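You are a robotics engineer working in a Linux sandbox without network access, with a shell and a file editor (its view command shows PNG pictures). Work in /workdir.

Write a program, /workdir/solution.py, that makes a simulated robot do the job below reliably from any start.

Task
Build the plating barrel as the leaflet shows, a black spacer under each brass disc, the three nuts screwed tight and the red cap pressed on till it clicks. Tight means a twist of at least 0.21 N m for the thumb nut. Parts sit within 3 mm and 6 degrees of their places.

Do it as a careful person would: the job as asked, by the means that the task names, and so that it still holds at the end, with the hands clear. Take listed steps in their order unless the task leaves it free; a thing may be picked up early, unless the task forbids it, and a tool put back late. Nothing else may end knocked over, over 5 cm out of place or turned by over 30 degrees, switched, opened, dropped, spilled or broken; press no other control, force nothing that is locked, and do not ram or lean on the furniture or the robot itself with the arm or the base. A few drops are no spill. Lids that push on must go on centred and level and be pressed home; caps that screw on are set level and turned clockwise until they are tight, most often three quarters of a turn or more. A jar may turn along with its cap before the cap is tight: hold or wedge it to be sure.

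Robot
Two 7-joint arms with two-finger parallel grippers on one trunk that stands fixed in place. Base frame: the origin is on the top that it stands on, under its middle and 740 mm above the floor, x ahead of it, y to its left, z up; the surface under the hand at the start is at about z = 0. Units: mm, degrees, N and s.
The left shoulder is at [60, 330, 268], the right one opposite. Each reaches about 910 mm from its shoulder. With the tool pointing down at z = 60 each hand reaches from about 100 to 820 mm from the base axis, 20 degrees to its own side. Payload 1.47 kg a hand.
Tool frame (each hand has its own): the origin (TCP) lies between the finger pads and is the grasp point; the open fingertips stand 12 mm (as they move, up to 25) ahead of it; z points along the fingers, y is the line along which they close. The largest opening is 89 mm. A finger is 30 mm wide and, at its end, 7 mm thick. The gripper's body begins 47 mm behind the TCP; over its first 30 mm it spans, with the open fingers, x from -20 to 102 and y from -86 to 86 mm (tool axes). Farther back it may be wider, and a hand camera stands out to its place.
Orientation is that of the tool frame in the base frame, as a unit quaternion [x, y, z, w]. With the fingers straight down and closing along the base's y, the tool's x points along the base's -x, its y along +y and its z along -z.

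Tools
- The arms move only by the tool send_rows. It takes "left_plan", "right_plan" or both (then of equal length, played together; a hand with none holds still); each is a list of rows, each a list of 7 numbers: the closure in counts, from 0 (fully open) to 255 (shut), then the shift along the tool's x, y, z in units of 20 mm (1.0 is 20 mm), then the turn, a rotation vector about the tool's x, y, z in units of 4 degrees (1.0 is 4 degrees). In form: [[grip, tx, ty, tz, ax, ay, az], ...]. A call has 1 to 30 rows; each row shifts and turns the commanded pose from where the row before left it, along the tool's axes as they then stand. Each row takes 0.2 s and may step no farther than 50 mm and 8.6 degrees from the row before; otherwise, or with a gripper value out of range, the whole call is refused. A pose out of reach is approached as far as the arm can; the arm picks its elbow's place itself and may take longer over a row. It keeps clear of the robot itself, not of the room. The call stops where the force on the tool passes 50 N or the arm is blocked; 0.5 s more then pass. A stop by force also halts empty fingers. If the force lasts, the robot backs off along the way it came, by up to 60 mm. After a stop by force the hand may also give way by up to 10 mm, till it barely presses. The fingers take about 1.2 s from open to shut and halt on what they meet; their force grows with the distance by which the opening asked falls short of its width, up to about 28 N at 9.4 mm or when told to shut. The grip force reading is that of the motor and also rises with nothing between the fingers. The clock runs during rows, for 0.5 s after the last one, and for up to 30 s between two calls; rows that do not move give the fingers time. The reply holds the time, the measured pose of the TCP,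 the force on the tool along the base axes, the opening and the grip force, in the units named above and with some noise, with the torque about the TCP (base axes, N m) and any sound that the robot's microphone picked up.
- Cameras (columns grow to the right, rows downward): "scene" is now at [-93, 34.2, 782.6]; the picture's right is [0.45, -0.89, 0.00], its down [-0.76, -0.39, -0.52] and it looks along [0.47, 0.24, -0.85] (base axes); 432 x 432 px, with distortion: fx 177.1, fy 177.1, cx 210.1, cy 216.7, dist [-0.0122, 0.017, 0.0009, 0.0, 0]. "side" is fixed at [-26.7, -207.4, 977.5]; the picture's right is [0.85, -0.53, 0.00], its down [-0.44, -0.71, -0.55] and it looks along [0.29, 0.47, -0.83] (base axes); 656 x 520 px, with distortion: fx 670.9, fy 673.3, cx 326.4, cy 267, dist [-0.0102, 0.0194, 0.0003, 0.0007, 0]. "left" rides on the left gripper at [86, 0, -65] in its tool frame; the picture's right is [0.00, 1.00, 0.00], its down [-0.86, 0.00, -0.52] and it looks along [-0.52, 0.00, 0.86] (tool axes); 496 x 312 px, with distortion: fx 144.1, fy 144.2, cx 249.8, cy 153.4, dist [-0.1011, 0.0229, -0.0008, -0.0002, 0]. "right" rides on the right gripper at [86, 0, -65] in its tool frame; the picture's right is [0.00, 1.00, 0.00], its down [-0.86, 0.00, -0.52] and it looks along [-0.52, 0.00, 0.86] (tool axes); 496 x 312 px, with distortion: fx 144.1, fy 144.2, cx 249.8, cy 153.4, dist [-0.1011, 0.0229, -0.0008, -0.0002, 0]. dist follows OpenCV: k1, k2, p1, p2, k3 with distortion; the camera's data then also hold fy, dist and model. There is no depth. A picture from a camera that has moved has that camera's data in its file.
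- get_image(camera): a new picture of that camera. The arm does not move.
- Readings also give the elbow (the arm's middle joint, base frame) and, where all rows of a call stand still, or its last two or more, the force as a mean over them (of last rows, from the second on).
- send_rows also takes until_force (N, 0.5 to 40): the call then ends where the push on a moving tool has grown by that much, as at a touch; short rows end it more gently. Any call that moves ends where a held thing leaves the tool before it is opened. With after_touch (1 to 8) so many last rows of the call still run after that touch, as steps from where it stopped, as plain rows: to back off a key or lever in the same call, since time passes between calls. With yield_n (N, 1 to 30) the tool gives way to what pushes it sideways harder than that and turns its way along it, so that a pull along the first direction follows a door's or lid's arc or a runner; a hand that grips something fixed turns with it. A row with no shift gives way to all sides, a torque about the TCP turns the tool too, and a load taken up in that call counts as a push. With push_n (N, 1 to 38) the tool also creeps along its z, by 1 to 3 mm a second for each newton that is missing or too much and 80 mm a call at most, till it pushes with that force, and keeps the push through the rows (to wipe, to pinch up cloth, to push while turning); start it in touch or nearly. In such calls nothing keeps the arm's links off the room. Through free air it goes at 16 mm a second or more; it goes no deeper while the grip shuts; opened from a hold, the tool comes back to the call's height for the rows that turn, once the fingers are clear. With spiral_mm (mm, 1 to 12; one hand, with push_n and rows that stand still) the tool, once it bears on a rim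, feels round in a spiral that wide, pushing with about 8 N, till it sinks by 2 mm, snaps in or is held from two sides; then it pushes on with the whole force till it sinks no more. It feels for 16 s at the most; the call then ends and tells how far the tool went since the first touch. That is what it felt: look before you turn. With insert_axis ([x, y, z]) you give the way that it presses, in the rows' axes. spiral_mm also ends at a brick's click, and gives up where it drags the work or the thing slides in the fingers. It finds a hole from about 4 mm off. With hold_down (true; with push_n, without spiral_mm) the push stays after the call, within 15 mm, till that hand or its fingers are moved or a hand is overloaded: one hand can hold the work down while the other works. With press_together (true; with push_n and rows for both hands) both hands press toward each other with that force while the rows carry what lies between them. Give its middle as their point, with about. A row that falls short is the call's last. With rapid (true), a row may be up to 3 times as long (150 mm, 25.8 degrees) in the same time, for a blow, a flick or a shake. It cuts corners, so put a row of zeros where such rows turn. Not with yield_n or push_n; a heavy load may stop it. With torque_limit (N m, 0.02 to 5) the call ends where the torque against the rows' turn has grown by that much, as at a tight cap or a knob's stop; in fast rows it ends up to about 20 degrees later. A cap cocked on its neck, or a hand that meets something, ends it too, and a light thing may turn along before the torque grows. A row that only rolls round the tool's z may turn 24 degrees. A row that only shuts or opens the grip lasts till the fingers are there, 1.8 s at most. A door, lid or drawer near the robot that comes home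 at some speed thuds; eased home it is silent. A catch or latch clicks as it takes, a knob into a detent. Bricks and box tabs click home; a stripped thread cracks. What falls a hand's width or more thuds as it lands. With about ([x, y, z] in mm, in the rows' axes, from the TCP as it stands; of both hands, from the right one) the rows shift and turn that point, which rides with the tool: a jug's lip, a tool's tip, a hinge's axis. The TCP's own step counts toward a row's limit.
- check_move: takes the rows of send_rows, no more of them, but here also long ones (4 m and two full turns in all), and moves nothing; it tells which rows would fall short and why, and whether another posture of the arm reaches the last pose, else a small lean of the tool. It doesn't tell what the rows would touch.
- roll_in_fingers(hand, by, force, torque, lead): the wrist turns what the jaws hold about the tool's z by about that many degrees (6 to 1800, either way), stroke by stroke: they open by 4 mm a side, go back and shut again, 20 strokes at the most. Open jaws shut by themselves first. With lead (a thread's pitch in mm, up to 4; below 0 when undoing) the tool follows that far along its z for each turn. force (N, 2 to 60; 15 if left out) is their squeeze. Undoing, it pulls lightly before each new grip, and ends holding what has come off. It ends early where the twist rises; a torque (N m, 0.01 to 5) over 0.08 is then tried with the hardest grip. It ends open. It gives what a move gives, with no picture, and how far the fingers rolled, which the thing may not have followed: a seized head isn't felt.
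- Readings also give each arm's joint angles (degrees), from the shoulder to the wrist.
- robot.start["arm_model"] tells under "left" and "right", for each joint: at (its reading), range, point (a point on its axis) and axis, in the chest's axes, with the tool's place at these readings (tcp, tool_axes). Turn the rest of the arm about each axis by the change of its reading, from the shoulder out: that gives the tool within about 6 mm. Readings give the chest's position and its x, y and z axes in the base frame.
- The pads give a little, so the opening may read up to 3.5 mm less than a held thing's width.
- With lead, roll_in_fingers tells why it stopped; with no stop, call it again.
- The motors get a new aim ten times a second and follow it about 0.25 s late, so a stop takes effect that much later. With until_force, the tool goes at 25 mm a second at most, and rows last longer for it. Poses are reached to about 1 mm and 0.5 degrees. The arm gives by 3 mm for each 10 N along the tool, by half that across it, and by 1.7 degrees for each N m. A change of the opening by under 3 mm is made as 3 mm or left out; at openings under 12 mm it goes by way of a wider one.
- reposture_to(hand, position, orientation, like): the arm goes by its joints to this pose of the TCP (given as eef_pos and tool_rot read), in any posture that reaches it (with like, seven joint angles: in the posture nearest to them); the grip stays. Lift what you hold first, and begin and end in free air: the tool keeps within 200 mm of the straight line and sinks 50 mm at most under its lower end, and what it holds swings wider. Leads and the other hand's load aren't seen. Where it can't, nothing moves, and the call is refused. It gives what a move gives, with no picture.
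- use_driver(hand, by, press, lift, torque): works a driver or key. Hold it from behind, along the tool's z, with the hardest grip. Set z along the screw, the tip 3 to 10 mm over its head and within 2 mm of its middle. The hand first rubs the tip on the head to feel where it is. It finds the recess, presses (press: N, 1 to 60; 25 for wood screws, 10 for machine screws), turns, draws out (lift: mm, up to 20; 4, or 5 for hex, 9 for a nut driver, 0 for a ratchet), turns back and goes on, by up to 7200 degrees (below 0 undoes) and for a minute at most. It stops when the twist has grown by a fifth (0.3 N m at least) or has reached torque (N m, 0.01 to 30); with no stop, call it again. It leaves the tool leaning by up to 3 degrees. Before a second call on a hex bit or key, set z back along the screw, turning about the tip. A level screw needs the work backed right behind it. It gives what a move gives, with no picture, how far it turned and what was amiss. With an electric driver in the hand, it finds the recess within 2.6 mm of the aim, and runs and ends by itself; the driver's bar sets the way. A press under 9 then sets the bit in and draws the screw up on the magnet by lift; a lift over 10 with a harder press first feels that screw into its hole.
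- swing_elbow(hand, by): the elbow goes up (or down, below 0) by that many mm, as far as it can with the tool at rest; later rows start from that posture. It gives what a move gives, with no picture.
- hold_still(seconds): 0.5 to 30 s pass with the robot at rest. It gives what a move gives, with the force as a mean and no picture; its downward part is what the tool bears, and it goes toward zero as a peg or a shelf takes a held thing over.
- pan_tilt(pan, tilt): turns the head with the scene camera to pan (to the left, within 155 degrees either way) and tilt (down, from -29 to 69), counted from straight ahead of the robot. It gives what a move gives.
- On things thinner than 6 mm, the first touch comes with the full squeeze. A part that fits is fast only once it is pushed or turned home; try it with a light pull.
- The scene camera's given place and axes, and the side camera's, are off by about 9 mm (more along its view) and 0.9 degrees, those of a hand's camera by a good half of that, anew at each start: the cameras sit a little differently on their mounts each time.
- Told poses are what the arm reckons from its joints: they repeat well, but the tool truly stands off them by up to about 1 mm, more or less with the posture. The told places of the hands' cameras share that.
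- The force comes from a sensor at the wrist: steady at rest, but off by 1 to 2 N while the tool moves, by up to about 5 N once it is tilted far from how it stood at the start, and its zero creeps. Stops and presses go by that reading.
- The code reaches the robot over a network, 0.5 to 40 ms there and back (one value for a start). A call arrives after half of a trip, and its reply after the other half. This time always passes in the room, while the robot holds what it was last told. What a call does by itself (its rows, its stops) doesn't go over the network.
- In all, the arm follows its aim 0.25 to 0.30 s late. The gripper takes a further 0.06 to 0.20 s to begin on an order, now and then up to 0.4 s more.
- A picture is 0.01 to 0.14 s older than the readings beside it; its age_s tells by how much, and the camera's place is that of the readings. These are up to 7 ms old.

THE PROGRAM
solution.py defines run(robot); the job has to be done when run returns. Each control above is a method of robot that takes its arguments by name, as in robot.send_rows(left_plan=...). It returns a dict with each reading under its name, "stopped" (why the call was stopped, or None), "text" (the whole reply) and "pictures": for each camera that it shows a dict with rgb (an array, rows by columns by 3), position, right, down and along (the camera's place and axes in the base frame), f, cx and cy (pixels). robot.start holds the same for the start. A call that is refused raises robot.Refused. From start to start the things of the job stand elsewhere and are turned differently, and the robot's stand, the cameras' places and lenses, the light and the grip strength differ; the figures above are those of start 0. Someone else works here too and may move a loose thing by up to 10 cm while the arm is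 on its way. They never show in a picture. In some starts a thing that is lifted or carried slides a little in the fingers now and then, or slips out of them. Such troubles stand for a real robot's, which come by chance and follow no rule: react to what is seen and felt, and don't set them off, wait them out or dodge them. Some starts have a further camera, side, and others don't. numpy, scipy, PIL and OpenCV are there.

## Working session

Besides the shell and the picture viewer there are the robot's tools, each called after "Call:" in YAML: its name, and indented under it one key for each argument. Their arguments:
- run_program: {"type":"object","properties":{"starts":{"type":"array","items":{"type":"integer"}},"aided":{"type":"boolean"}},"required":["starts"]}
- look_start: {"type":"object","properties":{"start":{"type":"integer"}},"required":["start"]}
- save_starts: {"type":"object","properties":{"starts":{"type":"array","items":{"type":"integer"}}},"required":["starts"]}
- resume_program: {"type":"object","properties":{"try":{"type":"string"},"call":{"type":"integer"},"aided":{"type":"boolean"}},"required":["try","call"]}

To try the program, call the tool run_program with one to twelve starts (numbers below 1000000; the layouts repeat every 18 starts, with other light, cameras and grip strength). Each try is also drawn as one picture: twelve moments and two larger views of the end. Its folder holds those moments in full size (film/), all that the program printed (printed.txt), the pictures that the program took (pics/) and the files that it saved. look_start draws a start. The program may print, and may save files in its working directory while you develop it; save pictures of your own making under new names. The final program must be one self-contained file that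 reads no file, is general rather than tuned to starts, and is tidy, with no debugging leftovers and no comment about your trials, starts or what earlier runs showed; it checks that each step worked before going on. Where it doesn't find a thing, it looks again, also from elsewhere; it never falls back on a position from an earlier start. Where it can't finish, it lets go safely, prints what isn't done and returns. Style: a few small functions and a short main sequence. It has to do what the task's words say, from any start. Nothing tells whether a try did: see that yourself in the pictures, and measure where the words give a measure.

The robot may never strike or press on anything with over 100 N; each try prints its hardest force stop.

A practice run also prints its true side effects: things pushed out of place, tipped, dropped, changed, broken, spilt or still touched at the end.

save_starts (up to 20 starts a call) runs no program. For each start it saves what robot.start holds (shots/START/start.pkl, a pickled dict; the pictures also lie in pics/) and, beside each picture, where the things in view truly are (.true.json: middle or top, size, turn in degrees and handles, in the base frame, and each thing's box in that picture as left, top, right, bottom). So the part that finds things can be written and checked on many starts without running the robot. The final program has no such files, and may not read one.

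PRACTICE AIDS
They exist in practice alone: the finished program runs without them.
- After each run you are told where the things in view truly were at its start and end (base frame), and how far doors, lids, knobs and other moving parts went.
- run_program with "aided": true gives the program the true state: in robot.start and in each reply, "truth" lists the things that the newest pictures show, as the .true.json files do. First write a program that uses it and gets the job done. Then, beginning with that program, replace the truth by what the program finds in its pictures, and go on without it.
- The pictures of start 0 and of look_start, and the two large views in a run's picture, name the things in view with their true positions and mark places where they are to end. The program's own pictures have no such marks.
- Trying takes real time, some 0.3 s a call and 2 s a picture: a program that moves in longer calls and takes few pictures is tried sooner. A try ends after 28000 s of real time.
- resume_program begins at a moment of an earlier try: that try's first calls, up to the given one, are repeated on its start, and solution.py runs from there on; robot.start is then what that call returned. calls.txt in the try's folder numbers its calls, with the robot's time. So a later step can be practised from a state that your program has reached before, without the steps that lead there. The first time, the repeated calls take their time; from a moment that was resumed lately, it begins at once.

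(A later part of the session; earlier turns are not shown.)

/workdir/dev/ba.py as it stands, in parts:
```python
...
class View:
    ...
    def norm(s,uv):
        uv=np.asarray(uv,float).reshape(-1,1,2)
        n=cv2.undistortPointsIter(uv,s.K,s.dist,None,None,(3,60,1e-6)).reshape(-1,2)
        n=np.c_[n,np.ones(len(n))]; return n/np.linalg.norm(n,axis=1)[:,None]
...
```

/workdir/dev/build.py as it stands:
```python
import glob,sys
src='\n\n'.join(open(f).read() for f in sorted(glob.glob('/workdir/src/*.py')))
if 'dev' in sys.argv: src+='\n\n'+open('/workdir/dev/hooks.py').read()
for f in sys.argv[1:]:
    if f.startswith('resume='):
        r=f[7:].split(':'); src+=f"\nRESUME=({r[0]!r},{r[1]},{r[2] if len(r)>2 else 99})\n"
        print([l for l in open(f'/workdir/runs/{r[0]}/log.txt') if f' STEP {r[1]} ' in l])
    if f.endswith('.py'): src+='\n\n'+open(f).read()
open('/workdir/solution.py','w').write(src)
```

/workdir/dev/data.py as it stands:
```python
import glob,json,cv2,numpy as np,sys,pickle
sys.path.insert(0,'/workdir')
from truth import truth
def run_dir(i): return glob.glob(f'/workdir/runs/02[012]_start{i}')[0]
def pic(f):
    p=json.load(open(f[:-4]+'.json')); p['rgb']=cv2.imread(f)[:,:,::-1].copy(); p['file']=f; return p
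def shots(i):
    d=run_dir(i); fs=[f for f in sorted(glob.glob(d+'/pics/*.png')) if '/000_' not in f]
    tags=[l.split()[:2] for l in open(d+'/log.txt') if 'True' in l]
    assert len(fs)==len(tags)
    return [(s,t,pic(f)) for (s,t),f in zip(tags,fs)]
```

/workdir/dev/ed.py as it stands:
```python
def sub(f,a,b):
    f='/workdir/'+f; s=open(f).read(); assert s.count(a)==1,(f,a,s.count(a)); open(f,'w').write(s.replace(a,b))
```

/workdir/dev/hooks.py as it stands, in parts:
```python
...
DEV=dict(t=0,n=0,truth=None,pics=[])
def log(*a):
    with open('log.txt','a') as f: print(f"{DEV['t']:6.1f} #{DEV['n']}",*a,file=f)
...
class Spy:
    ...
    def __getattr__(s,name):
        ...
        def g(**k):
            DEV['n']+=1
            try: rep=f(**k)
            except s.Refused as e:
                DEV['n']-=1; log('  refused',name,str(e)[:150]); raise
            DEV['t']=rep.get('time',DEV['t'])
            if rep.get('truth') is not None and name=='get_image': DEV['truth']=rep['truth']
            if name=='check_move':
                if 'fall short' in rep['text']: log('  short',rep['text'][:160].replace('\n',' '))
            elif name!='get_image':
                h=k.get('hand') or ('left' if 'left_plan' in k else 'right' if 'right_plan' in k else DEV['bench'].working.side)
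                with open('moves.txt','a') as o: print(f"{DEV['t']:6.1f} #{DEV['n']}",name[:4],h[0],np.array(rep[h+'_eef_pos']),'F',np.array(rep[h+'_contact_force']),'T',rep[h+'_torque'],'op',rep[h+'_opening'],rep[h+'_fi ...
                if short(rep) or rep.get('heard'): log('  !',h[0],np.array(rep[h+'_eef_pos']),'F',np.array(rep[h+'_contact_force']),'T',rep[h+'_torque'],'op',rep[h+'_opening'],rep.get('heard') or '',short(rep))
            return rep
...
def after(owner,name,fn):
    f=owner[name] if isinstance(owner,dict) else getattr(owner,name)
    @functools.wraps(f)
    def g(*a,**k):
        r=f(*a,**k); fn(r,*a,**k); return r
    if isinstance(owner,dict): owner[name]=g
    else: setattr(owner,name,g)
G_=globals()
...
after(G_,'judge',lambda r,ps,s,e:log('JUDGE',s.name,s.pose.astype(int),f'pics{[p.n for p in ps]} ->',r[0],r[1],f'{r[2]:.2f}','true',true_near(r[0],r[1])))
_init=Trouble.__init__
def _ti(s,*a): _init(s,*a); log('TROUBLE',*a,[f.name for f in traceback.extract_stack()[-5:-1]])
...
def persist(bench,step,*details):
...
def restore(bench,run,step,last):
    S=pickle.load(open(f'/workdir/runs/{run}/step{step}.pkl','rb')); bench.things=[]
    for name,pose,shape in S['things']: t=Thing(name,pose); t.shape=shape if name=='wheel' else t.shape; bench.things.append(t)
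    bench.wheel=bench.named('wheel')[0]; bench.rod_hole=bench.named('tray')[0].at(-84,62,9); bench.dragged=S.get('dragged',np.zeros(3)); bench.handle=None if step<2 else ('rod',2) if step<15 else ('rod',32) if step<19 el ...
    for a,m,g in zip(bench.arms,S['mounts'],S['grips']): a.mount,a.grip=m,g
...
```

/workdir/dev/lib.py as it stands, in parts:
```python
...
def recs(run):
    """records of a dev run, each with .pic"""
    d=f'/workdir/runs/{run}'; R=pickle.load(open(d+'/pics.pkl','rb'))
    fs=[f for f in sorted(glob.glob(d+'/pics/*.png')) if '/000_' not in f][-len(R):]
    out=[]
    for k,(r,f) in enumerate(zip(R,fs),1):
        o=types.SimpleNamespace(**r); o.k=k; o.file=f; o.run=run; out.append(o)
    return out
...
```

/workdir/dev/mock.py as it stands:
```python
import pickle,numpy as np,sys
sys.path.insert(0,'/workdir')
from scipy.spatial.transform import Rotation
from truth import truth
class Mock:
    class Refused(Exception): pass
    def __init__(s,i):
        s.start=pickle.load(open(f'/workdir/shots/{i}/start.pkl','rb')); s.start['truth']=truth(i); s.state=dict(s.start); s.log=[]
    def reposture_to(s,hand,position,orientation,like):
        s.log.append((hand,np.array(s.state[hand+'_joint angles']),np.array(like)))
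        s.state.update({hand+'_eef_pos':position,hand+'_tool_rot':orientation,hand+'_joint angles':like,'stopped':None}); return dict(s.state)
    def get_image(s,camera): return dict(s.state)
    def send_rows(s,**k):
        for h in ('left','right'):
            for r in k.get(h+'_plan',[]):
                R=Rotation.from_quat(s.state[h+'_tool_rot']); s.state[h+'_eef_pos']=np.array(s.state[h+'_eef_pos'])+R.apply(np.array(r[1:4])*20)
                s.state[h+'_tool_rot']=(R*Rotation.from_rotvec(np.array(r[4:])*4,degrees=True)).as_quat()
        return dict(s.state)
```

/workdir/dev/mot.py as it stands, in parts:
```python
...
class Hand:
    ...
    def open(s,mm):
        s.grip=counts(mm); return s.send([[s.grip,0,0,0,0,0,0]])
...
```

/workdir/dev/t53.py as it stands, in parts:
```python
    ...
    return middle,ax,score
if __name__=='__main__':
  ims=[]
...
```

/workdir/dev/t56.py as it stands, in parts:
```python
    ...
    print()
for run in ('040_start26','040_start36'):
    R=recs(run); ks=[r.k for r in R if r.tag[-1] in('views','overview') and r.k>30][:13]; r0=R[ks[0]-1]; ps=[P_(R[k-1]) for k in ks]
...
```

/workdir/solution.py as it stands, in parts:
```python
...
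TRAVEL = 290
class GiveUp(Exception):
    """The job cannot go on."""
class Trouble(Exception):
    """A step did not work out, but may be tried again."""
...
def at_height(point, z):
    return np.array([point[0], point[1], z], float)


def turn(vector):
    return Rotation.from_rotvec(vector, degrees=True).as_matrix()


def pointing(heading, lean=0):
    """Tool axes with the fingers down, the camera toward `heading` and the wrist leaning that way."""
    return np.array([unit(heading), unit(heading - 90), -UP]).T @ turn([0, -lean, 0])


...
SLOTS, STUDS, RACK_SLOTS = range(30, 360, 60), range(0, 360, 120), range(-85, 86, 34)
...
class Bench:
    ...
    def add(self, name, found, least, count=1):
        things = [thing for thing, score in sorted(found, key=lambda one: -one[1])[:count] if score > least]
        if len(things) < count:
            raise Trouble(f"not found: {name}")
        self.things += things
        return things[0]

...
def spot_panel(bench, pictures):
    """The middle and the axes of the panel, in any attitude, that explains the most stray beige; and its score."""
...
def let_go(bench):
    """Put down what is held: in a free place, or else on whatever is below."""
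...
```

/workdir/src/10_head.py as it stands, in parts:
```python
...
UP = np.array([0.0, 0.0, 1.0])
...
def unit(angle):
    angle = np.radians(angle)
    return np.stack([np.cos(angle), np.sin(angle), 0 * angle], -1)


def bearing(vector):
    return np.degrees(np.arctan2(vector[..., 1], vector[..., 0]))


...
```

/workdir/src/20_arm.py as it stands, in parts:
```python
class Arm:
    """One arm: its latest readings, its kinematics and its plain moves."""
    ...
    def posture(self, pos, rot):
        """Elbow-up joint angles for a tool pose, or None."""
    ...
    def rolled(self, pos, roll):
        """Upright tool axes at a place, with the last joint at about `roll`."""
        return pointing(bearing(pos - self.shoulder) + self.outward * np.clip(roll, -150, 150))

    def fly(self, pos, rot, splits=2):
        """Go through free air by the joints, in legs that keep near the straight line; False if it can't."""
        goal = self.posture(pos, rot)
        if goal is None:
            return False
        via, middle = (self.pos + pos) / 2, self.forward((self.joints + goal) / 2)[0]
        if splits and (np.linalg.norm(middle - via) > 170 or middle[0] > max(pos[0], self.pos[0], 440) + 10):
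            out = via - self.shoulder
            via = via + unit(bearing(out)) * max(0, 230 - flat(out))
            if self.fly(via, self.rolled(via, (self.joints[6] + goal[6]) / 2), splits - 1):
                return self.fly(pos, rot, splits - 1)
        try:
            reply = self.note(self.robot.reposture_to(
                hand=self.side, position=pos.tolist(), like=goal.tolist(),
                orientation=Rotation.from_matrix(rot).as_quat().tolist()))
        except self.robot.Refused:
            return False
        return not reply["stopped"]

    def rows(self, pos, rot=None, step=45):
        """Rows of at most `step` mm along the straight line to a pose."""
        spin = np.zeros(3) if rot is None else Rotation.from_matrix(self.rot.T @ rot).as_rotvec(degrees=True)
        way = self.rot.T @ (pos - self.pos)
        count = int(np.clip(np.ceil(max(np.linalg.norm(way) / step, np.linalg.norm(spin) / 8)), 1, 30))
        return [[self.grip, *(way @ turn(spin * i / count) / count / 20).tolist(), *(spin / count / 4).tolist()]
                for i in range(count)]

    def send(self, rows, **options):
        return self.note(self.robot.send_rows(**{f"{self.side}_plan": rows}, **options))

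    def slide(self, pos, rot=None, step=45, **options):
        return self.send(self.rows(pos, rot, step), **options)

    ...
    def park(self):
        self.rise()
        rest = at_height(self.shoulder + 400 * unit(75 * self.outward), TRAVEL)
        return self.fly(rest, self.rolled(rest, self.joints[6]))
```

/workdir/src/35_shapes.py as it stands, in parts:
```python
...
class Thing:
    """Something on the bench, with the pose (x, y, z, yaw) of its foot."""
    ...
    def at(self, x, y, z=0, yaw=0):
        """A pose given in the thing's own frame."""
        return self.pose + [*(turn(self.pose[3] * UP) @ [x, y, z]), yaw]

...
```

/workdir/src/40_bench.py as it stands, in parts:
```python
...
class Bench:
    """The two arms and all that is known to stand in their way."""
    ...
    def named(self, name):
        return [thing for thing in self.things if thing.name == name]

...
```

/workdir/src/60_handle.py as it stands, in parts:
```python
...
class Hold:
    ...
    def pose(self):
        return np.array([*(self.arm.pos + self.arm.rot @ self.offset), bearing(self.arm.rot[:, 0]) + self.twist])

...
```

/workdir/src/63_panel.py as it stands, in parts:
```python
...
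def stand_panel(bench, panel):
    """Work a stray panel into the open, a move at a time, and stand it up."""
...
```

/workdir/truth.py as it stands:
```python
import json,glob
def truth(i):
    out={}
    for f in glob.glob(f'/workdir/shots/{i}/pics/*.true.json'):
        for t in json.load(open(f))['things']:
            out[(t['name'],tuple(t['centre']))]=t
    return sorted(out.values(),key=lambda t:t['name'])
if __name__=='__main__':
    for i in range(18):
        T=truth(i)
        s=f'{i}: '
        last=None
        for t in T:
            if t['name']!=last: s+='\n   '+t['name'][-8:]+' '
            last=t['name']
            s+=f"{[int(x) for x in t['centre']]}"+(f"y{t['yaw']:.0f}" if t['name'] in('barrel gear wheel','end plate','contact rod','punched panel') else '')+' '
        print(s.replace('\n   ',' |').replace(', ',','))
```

```bash
cd /workdir/dev && cat > t62.py <<'E'
from lib import *
from mock import Mock
import lib
Mock.check_move=lambda s,**k:{'text':''}
def locate(*a,**k): pass
Arm.look=lambda s:None
def fingers(s,o): s.grip=255.; s.robot.state[s.side+'_opening']=s.opening=o or max(B.plan.thing.kind.width,0)
Arm.fingers=fingers
_sr=Mock.send_rows
def sr(s,**k): r=_sr(s,**k); r['stopped']=None; return r
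Mock.send_rows=sr
_h=hover
def hover(b,o,*a):
    p=_h(b,o,*a); print('   hover',p.thing.name,p.arm.side,p.thing.pose,p.heading%360,p.lean,round(p.cost,1),p.pos); return p
_d=draw_out
def draw_out(b,m,a):
    w=_d(b,m,a); print('   DRAW',w); S['m']=m+w; S['m'][2]=2.5; S['a']=flat_axes(bearing(a[:,2])); return w
_sa=set_aside
def set_aside(b,h=None):
    t=b.hold.thing; _sa(b,h); print('   ASIDE',t.name,t.pose)
    S['m']=t.pose[:3]+2.5*UP; S['a']=flat_axes(t.pose[3])
def flat_axes(yaw): return np.array([unit(yaw+90),UP,unit(yaw)]).T
def seek_panel(b,p): print('  seek',S['m'],abs(S['a'][2])); return S['m'].copy(),S['a']
for n in 'hover locate draw_out seek_panel set_aside'.split(): setattr(lib,n,globals()[n])
lib.locate_panel=locate
S={}
def setup(run,k,i):
    global B
    R=recs(run); B=b=Bench(Mock(i)); b.things=[Thing(n,p) for n,p in R[k].things]; b.wheel=b.named('wheel')[0]; b.rod_hole=b.named('tray')[0].at(-84,62,9)
    if not b.named('wall'): b.things.append(Thing('wall',[1225,0,0,0]))
    return b,R
def go(b,m,a):
    S.update(m=np.array(m,float),a=a); t0=time.time()
    try: stand_panel(b,Thing('panel',[*m[:2],0,0]))
    except (Trouble,GiveUp) as e: print('FAIL',repr(e))
    print('  time',round(time.time()-t0,1))
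if __name__=='__main__':
  for run,k,i,m,yaw in (('040_start26',52,8,(378,237,2.5),3),('040_start36',48,0,(249,135,2.5),-7)):
    b,R=setup(run,k,i); print(run); go(b,m,flat_axes(yaw))
E
timeout 500 python3 t62.py; cat t53.py | head -60
```

```text
040_start26
  seek [378.  237.    2.5] [0. 1. 0.]
   hover lying panel left [408.69 224.59   5.     0.  ] 60.0 0 3.2 [408.69 224.59  33.  ]
   DRAW [ 35.   -60.62   0.  ]
  seek [413.   176.38   2.5 ] [0. 1. 0.]
   hover lying panel left [413.   176.38   0.     3.  ] 3.0000000000000004 0 2.9 [413.   176.38  20.  ]
   hover lying panel left [320. 438.   0.   0.] 0.0 0 0.4 [320. 438.  20.]
   ASIDE lying panel [320. 438.   0.   0.]
  seek [320.  438.    2.5] [0. 1. 0.]
   hover lying panel left [320. 438.   0.   0.] 180.0 -50 6.1 [367.18 438.    26.06]
   hover panel left [297.97 297.45   8.    94.38] 4.37680423270632 40 2.8 [321.46 299.25 100.18]
   ASIDE panel [297.97 297.45   8.    94.38]
  time 2.9
040_start36
  seek [249.  135.    2.5] [0. 1. 0.]
   hover lying panel left [249. 135.   0.  -7.] 353.0 -60 11.3 [199.05 141.13  23.99]
   hover panel left [230.26 422.09   8.   102.54] 12.541228406145677 30 3.2 [251.24 426.76 103.32]
   ASIDE panel [230.26 422.09   8.   102.54]
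  time 1.0
from lib import *
HALF=np.array([24,2.5,45])
CORNERS=np.array(list(product((-1,1),repeat=3)))*HALF
FACE=np.array(list(product(np.linspace(-0.9,0.9,7),[0],np.linspace(-0.95,0.95,11))))*HALF
CELLS = np.array(list(product(*(np.r_[-1, (np.arange(n) + 0.5) * 2 / n - 1, 1] for n in (10, 1, 18)))))
SKIN = CELLS[np.sum(abs(CELLS) == 1, 1) == 1]
def stray_beige(picture,known):
    logs=np.log(picture.colours[:182]); warmth=logs@BEIGE
    mask=np.min([warmth/0.22,(0.75-warmth)/0.3,(0.15-logs[...,0]+logs[...,1])/0.08],0)
    mask=cv2.morphologyEx(np.clip(mask,0,1),cv2.MORPH_OPEN,np.ones((3,3)))-0.5
    mask[(mask<0)&(np.ptp(logs,axis=2)>0.12)]/=4
    for corners in known:
        cv2.fillConvexPoly(mask,cv2.convexHull(np.int32(np.rint(picture.project(corners)))),0)
    return mask
def seen(picture,mask,points):
    return cv2.remap(mask,np.float32(picture.project(points)),None,cv2.INTER_LINEAR)
def cover(views,middles,axes):
    total=0
    for picture,mask in views:
        eye,camera=picture.camera()
        area=np.maximum(np.einsum('ni,nij->nj',eye-middles,axes)@np.trunc(SKIN).T,0)/np.maximum((middles-eye)@camera[:,2:],100)**3
        total+=(area*seen(picture,mask,middles[:,None]+SKIN*HALF@axes.transpose(0,2,1))).sum(1)/180
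    return total*300**2/len(views)
def find(pictures,known,near=None):
    views=[(p,stray_beige(p,known)) for p in pictures]
    rng=np.random.default_rng(0)
    cells=np.stack([GROUND[::5,::5]+z*UP for z in range(5,110,20)]).reshape(-1,GROUND[::5,::5].shape[1],3)
    field=np.array([seen(p,m,cells) for p,m in views]).sum(0).ravel()
    if near is not None: field=field*(flat(cells.reshape(-1,3)-near)<200)
    top=cells.reshape(-1,3)[np.argsort(-field)[:100]]
    middles=top[rng.integers(0,len(top),1500)]; axes=Rotation.random(1500,rng).as_matrix()
    for spread in np.geomspace(14,0.4,24):
        middles[:,2]=np.maximum(middles[:,2],abs(axes[:,2])@HALF)
        scores=cover(views,middles,axes)*(1-middles[:,2]/1000); best=np.argsort(-scores)[:40]
        middle,ax,score=middles[best[0]],axes[best[0]],scores[best[0]]
        jolt=rng.normal(0,spread,(2,400,3))*rng.random((400,1)); jolt[:,:40]=0
        middles=np.tile(middles[best],(10,1))+jolt[0]; axes=turn(2*jolt[1])@np.tile(axes[best],(10,1,1))
    return middle,ax,score
if __name__=='__main__':
  ims=[]
  for s in (0,1,2,3,4,6,7,8,14,15):
    run=f'041_start{s}'; D=pickle.load(open(f'/workdir/runs/{run}/drops.pkl','rb')); R=recs(run); old=[]
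    for name,f,a,b in D:
        if name!='panel' or f[2]<0: continue
        ps=[P_(r) for r in R[a:b]]
        known=[pose[:3]+(CORNERS*1.04+[0,0,45])@turn(pose[3]*UP).T for n,pose in R[a].things if n=='panel']+old
        t0=time.time(); c,ax,sc=find(ps,known); old.append(c+CORNERS*1.05@ax.T)
        T=[t for r in R[a:b] for t in (r.truth['things'] if isinstance(r.truth,dict) else r.truth) if 'panel' in t['name'] and np.linalg.norm(t['centre']-f[:3])<2][-1]
        h=abs(ax[2])@HALF
        print(s,len(ps),f[2:].astype(int),'err',(c-f[:3]).round(1),'tilt',np.degrees(np.arccos(abs(ax[2,2]))).round(),'up',abs(ax[2]),f"ext {2*h:.0f}/{np.diff(T['foot_top_z'])[0]:.0f} score {sc:.2f} {time.time()-t0:.1f}s")
```

```bash
cd /workdir && grep -h -B2 -A1 "refused" runs/040_start26/log.txt | cut -c1-220 | head -40; grep -c refused runs/04*/log.txt; grep -h refused runs/04*/log.txt | cut -d' ' -f3- | sed 's/^[ 0-9.#]*//' | cut -c1-150 | sort | uniq -c | sort -rn | head
```

```text
runs/040_start20/log.txt:0
runs/040_start21/log.txt:0
runs/040_start22/log.txt:1
runs/040_start24/log.txt:0
runs/040_start25/log.txt:0
runs/040_start26/log.txt:0
runs/040_start27/log.txt:2
runs/040_start29/log.txt:0
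runs/040_start31/log.txt:1
runs/040_start33/log.txt:2
runs/040_start34/log.txt:0
runs/040_start36/log.txt:6
runs/041_start0/log.txt:0
runs/041_start1/log.txt:0
runs/041_start11/log.txt:0
runs/041_start14/log.txt:0
runs/041_start15/log.txt:1
runs/041_start2/log.txt:0
runs/041_start3/log.txt:1
runs/041_start4/log.txt:3
runs/041_start6/log.txt:0
runs/041_start7/log.txt:0
runs/041_start8/log.txt:0
runs/041_start9/log.txt:4
     21 refused reposture_to it found no way there; nothing moved
```

```bash
cd /workdir && grep -B3 -A2 "refused" runs/040_start36/log.txt | cut -c1-200 | head -70; grep -B2 -A1 refused runs/040_start27/log.txt | cut -c1-200; grep TROUBLE runs/040_start26/log.txt runs/040_start36/log.txt | cut -c1-200
```

```text
 560.0 #343 JUDGE lying panel [248 136   0 172] pics[75] -> lying panel [250.3 133.7   0.  174.8] 0.62 true None
 567.6 #347 hover lying panel l [250 133   0] h=-5 lean=-60 cost=11.5
 581.7 #354   held lying panel 48.0
 581.7 #354   refused reposture_to it found no way there; nothing moved
 581.7 #354   refused reposture_to it found no way there; nothing moved
 581.7 #354 TROUBLE neither hand can get there ['recover', 'set_aside', 'g', 'hover']
 581.7 #354   refused reposture_to it found no way there; nothing moved
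 581.7 #354   refused reposture_to it found no way there; nothing moved
 581.7 #354 TROUBLE neither hand can get there ['persist', 'set_aside', 'g', 'hover']
 581.7 #354   refused reposture_to it found no way there; nothing moved
 581.7 #354   refused reposture_to it found no way there; nothing moved
 581.7 #354 TROUBLE neither hand can get there ['persist', 'set_aside', 'g', 'hover']
 581.7 #354 TROUBLE neither hand can get there ['persist', 'set_aside', 'g', 'hover']
   0.0 #0 STEP 0 survey
  42.7 #30   refused reposture_to it found no way there; nothing moved
  44.4 #32   refused reposture_to it found no way there; nothing moved
  68.3 #48 survey wheel[241 251   0 154] tray[292 -30   0 270] rack[264 422   0  96] plate[312 608   0  64] leaflet[488 272   0  -3] leaflet[ 438 -468    0    0] rod[354  53   9 270] cap[354 -58  20 2
runs/040_start26/log.txt: 300.7 #207 TROUBLE the left arm does not get down far enough ['fetch', 'g', 'pick', 'lower']
runs/040_start26/log.txt: 315.2 #220 TROUBLE the left arm does not get down far enough ['fetch', 'g', 'pick', 'lower']
runs/040_start26/log.txt: 426.3 #303 TROUBLE the panel is not where it should be ['g', 'pick', 'check', '__init__']
runs/040_start26/log.txt: 461.5 #331 TROUBLE neither hand can get there ['close_views', 'approach', 'g', 'hover']
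runs/040_start26/log.txt: 461.5 #331 TROUBLE neither hand can get there ['close_views', 'approach', 'g', 'hover']
runs/040_start26/log.txt: 461.5 #331 TROUBLE neither hand can get there ['close_views', 'approach', 'g', 'hover']
runs/040_start26/log.txt: 499.8 #337 TROUBLE neither hand can get there ['pick', 'approach', 'g', 'hover']
runs/040_start26/log.txt: 543.7 #366 TROUBLE neither hand can get there ['close_views', 'approach', 'g', 'hover']
runs/040_start26/log.txt: 543.7 #366 TROUBLE neither hand can get there ['close_views', 'approach', 'g', 'hover']
runs/040_start26/log.txt: 543.7 #366 TROUBLE neither hand can get there ['close_views', 'approach', 'g', 'hover']
runs/040_start26/log.txt: 582.4 #372 TROUBLE neither hand can get there ['pick', 'approach', 'g', 'hover']
runs/040_start26/log.txt: 625.5 #401 TROUBLE neither hand can get there ['close_views', 'approach', 'g', 'hover']
runs/040_start26/log.txt: 625.5 #401 TROUBLE neither hand can get there ['close_views', 'approach', 'g', 'hover']
runs/040_start26/log.txt: 625.5 #401 TROUBLE neither hand can get there ['close_views', 'approach', 'g', 'hover']
runs/040_start26/log.txt: 661.3 #407 TROUBLE neither hand can get there ['pick', 'approach', 'g', 'hover']
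runs/040_start26/log.txt: 704.2 #436 TROUBLE neither hand can get there ['close_views', 'approach', 'g', 'hover']
runs/040_start26/log.txt: 704.2 #436 TROUBLE neither hand can get there ['close_views', 'approach', 'g', 'hover']
runs/040_start26/log.txt: 704.2 #436 TROUBLE neither hand can get there ['close_views', 'approach', 'g', 'hover']
runs/040_start26/log.txt: 745.2 #442 TROUBLE neither hand can get there ['pick', 'approach', 'g', 'hover']
runs/040_start26/log.txt: 789.4 #471 TROUBLE neither hand can get there ['close_views', 'approach', 'g', 'hover']
runs/040_start26/log.txt: 789.4 #471 TROUBLE neither hand can get there ['close_views', 'approach', 'g', 'hover']
runs/040_start26/log.txt: 789.4 #471 TROUBLE neither hand can get there ['close_views', 'approach', 'g', 'hover']
runs/040_start26/log.txt: 826.7 #477 TROUBLE neither hand can get there ['pick', 'approach', 'g', 'hover']
runs/040_start26/log.txt: 870.1 #506 TROUBLE neither hand can get there ['close_views', 'approach', 'g', 'hover']
runs/040_start26/log.txt: 870.1 #506 TROUBLE neither hand can get there ['close_views', 'approach', 'g', 'hover']
runs/040_start26/log.txt: 870.1 #506 TROUBLE neither hand can get there ['close_views', 'approach', 'g', 'hover']
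runs/040_start26/log.txt: 905.2 #512 TROUBLE neither hand can get there ['pick', 'approach', 'g', 'hover']
runs/040_start26/log.txt: 947.2 #541 TROUBLE neither hand can get there ['close_views', 'approach', 'g', 'hover']
runs/040_start26/log.txt: 947.2 #541 TROUBLE neither hand can get there ['close_views', 'approach', 'g', 'hover']
runs/040_start26/log.txt: 947.2 #541 TROUBLE neither hand can get there ['close_views', 'approach', 'g', 'hover']
runs/040_start26/log.txt: 986.1 #547 TROUBLE neither hand can get there ['pick', 'approach', 'g', 'hover']
runs/040_start36/log.txt: 397.7 #273 TROUBLE the panel is not where it should be ['fit_panel', 'fetch', 'check', '__init__']
runs/040_start36/log.txt: 436.4 #300 TROUBLE neither hand can get there ['close_views', 'approach', 'g', 'hover']
runs/040_start36/log.txt: 436.4 #300 TROUBLE neither hand can get there ['close_views', 'approach', 'g', 'hover']
runs/040_start36/log.txt: 471.0 #305 TROUBLE neither hand can get there ['pick', 'approach', 'g', 'hover']
runs/040_start36/log.txt: 516.8 #335 TROUBLE neither hand can get there ['close_views', 'approach', 'g', 'hover']
runs/040_start36/log.txt: 516.8 #335 TROUBLE neither hand can get there ['close_views', 'approach', 'g', 'hover']
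runs/040_start36/log.txt: 581.7 #354 TROUBLE neither hand can get there ['recover', 'set_aside', 'g', 'hover']
runs/040_start36/log.txt: 581.7 #354 TROUBLE neither hand can get there ['persist', 'set_aside', 'g', 'hover']
runs/040_start36/log.txt: 581.7 #354 TROUBLE neither hand can get there ['persist', 'set_aside', 'g', 'hover']
runs/040_start36/log.txt: 581.7 #354 TROUBLE neither hand can get there ['persist', 'set_aside', 'g', 'hover']
runs/040_start36/log.txt: 581.7 #354 TROUBLE neither hand can get there ['persist', 'set_aside', 'g', 'hover']
runs/040_start36/log.txt: 581.7 #354 TROUBLE neither hand can get there ['persist', 'set_aside', 'g', 'hover']
runs/040_start36/log.txt: 581.7 #354 TROUBLE neither hand can get there ['let_go', 'set_aside', 'g', 'hover']
```

```bash
cd /workdir && cat dev/ed.py && python3 - <<'E'
import sys; sys.path.insert(0,'dev')
from ed import sub
sub('src/20_arm.py','''    def fly(self, pos, rot, splits=2):
        """Go through free air by the joints, in legs that keep near the straight line; False if it can't."""
''','''    def fly(self, pos, rot):
        """Go through free air, if need be with the tool upright on the way; False if it can't."""
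        if self.swing(pos, rot):
            return True
        if max(self.rot[2, 2], rot[2, 2]) > -0.99 and self.posture(pos, rot) is not None:
            self.slide(self.pos, pointing(bearing(self.rot[:, 0])))
            if self.swing(pos, pointing(bearing(rot[:, 0]))):
                self.slide(pos, rot)
        return np.linalg.norm(self.pos - pos) < 4 and abs(self.rot - rot).max() < 0.03

    def swing(self, pos, rot, splits=2):
        """Move by the joints, in legs that keep near the straight line; False if it can't."""
''')
sub('src/20_arm.py','''            if self.fly(via, self.rolled(via, (self.joints[6] + goal[6]) / 2), splits - 1):
                return self.fly(pos, rot, splits - 1)''','''            if self.swing(via, self.rolled(via, (self.joints[6] + goal[6]) / 2), splits - 1):
                return self.swing(pos, rot, splits - 1)''')
sub('dev/hooks.py','''_init=Trouble.__init__''','''def true_panel(m):
    T=DEV['truth']
    if not T: return None
    T=T['things'] if isinstance(T,dict) else T
    c=[t for t in T if 'panel' in t['name']]
    if not c: return None
    t=min(c,key=lambda t:np.linalg.norm(np.array(t['centre'])-m)); return np.array([*t['centre'],t['yaw'],t['tilt']],float)
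after(G_,'spot_panel',lambda r,b,ps:log('SPOT',f'pics{ps[0].n}-{ps[-1].n}',r[0],'up',(abs(r[1][2])*100).astype(int),f'yaw {bearing(r[1][:,2]):.0f} score {r[2]:.2f} true',true_panel(r[0])))
after(G_,'draw_out',lambda r,*a:log('DRAW',r))
after(G_,'set_aside',lambda r,b,*a:log('ASIDE',b.things[-1].name,b.things[-1].pose))
_ginit=GiveUp.__init__
def _gi(s,*a): _ginit(s,*a); log('GIVEUP',*a)
GiveUp.__init__=_gi
_init=Trouble.__init__''')
sub('dev/hooks.py',"bench.working=bench.arms[S['working']]","bench.working=bench.arms[S['working']]; bench.filled=list(SLOTS[:max(0,step-8)])")
E
cat > dev/x9.py <<'E'
_rise=Arm.rise
def rise(a,z=TRAVEL):
    b=DEV['bench']; h=b.hold; rng=DEV.get('rng')
    if h and DEV.get('drop') and z==TRAVEL and a.grip==255 and a.pos[2]<250:
        DEV['drop']=0; rot=a.rot
        if rng.random()<0.65:
            a.slide(at_height(a.pos,rng.uniform(a.pos[2],290)),a.rot@turn(rng.normal(0,1.5,3))); top=h.pose(); a.fingers(h.width+4)
        else:
            _rise(a); rows=a.rows(at_height(b.wheel.pose,290),step=40); cut=rng.integers(0,max(1,len(rows)-2)); rows=rows[:cut+3]; top=h.pose()
            for r in rows[cut:]: r[0]=float((88.8-h.width-6)/0.35)
            a.send(rows); a.grip=rows[-1][0]
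        log('DROPPED',h.thing.name,top,a.pos); a.slide(at_height(a.pos,290),rot); a.fingers(0)
    _rise(a,z)
Arm.rise=rise
def trial(b,drop,*step):
    DEV['drop']=drop; t0=DEV['t']
    try: persist(b,*step); print('ok',step[1:],int(DEV['t']-t0)); return True
    except (GiveUp,b.arms[0].robot.Refused) as e:
        print('FAIL',step[1:],e,int(DEV['t']-t0))
        if b.hold: let_go(b)
def _run(robot):
    b=Bench(robot); persist(b,Bench.survey); DEV['rng']=np.random.default_rng(int(abs(b.wheel.pose[0]*100)))
    if not trial(b,0,fit_rod): return
    for a in SLOTS[:4]:
        if DEV['t']>700 or not trial(b,1,fit_panel,a): break
    for name,z in (('spacer',30),('disc',46)):
        if DEV['t']>850 or not trial(b,1,thread,name,z): break
    b.working.park()
E
python3 dev/build.py dev dev/x9.py && python3 -c "
import ast;ast.parse(open('/workdir/solution.py').read())" && cd dev && timeout 300 python3 t62.py | tail -3
```

```text
def sub(f,a,b):
    f='/workdir/'+f; s=open(f).read(); assert s.count(a)==1,(f,a,s.count(a)); open(f,'w').write(s.replace(a,b))
   hover panel left [230.26 422.09   8.   102.54] 12.541228406145677 30 3.2 [251.24 426.76 103.32]
   ASIDE panel [230.26 422.09   8.   102.54]
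  time 0.8
```

```bash
cd /workdir/dev && cat > t63.py <<'E'
from t62 import *
for run,k,i,n in (('040_start26',52,8,0),('040_start36',48,0,0)):
    b,R=setup(run,k,i); ps=[P_(r) for r in R[k-1:k+5]]; b.filled=list(SLOTS[:5-len(b.named('panel'))]); t0=time.time()
    print(run,b.filled,spot_panel(b,ps),time.time()-t0)
E
python3 t63.py; cd ..; cat > dev/t64.py <<'E'
# static check for undefined names in a build
import ast,builtins,sys
src=open(sys.argv[1] if len(sys.argv)>1 else '/workdir/solution.py').read(); t=ast.parse(src)
defined=set(dir(builtins)); used={}
for n in ast.walk(t):
    if isinstance(n,(ast.FunctionDef,ast.ClassDef)): defined.add(n.name)
    elif isinstance(n,ast.arg): defined.add(n.arg)
    elif isinstance(n,ast.alias): defined.add(n.asname or n.name)
    elif isinstance(n,ast.ExceptHandler) and n.name: defined.add(n.name)
    elif isinstance(n,ast.Name):
        if isinstance(n.ctx,ast.Store): defined.add(n.id)
        else: used[n.id]=used.get(n.id,0)+1
    elif isinstance(n,ast.Attribute): used[n.attr]=used.get(n.attr,0)+1
names={n.id for n in ast.walk(t) if isinstance(n,ast.Name) and isinstance(n.ctx,ast.Load)}
print('undefined',names-defined)
print('unused',[n.name for n in ast.walk(t) if isinstance(n,(ast.FunctionDef,ast.ClassDef)) and n.name not in used],[n.asname or n.name for n in ast.walk(t) if isinstance(n,ast.alias) and (n.asname or n.name) not in used])
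E
python3 dev/t64.py
```

```text
040_start26 [30, 90] (array([377.31, 236.41,   6.1 ]), array([[ 0.06,  0.05, -1.  ],
       [-1.  , -0.07, -0.07],
       [-0.07,  1.  ,  0.04]]), np.float64(1.729056087857007)) 2.608210563659668
040_start36 [30] (array([273.13, 115.6 ,  48.65]), array([[ 0.24,  0.85,  0.47],
       [ 0.88, -0.4 ,  0.27],
       [ 0.41,  0.35, -0.84]]), np.float64(0.07936697387658494)) 2.4689579010009766
undefined set()
unused ['__getattr__'] ['map_coordinates']
```

```bash
cd /workdir && sed -i '/map_coordinates/d' src/10_head.py && python3 dev/build.py dev dev/x9.py && python3 dev/t64.py
```

```text
undefined set()
unused ['__getattr__'] []
```

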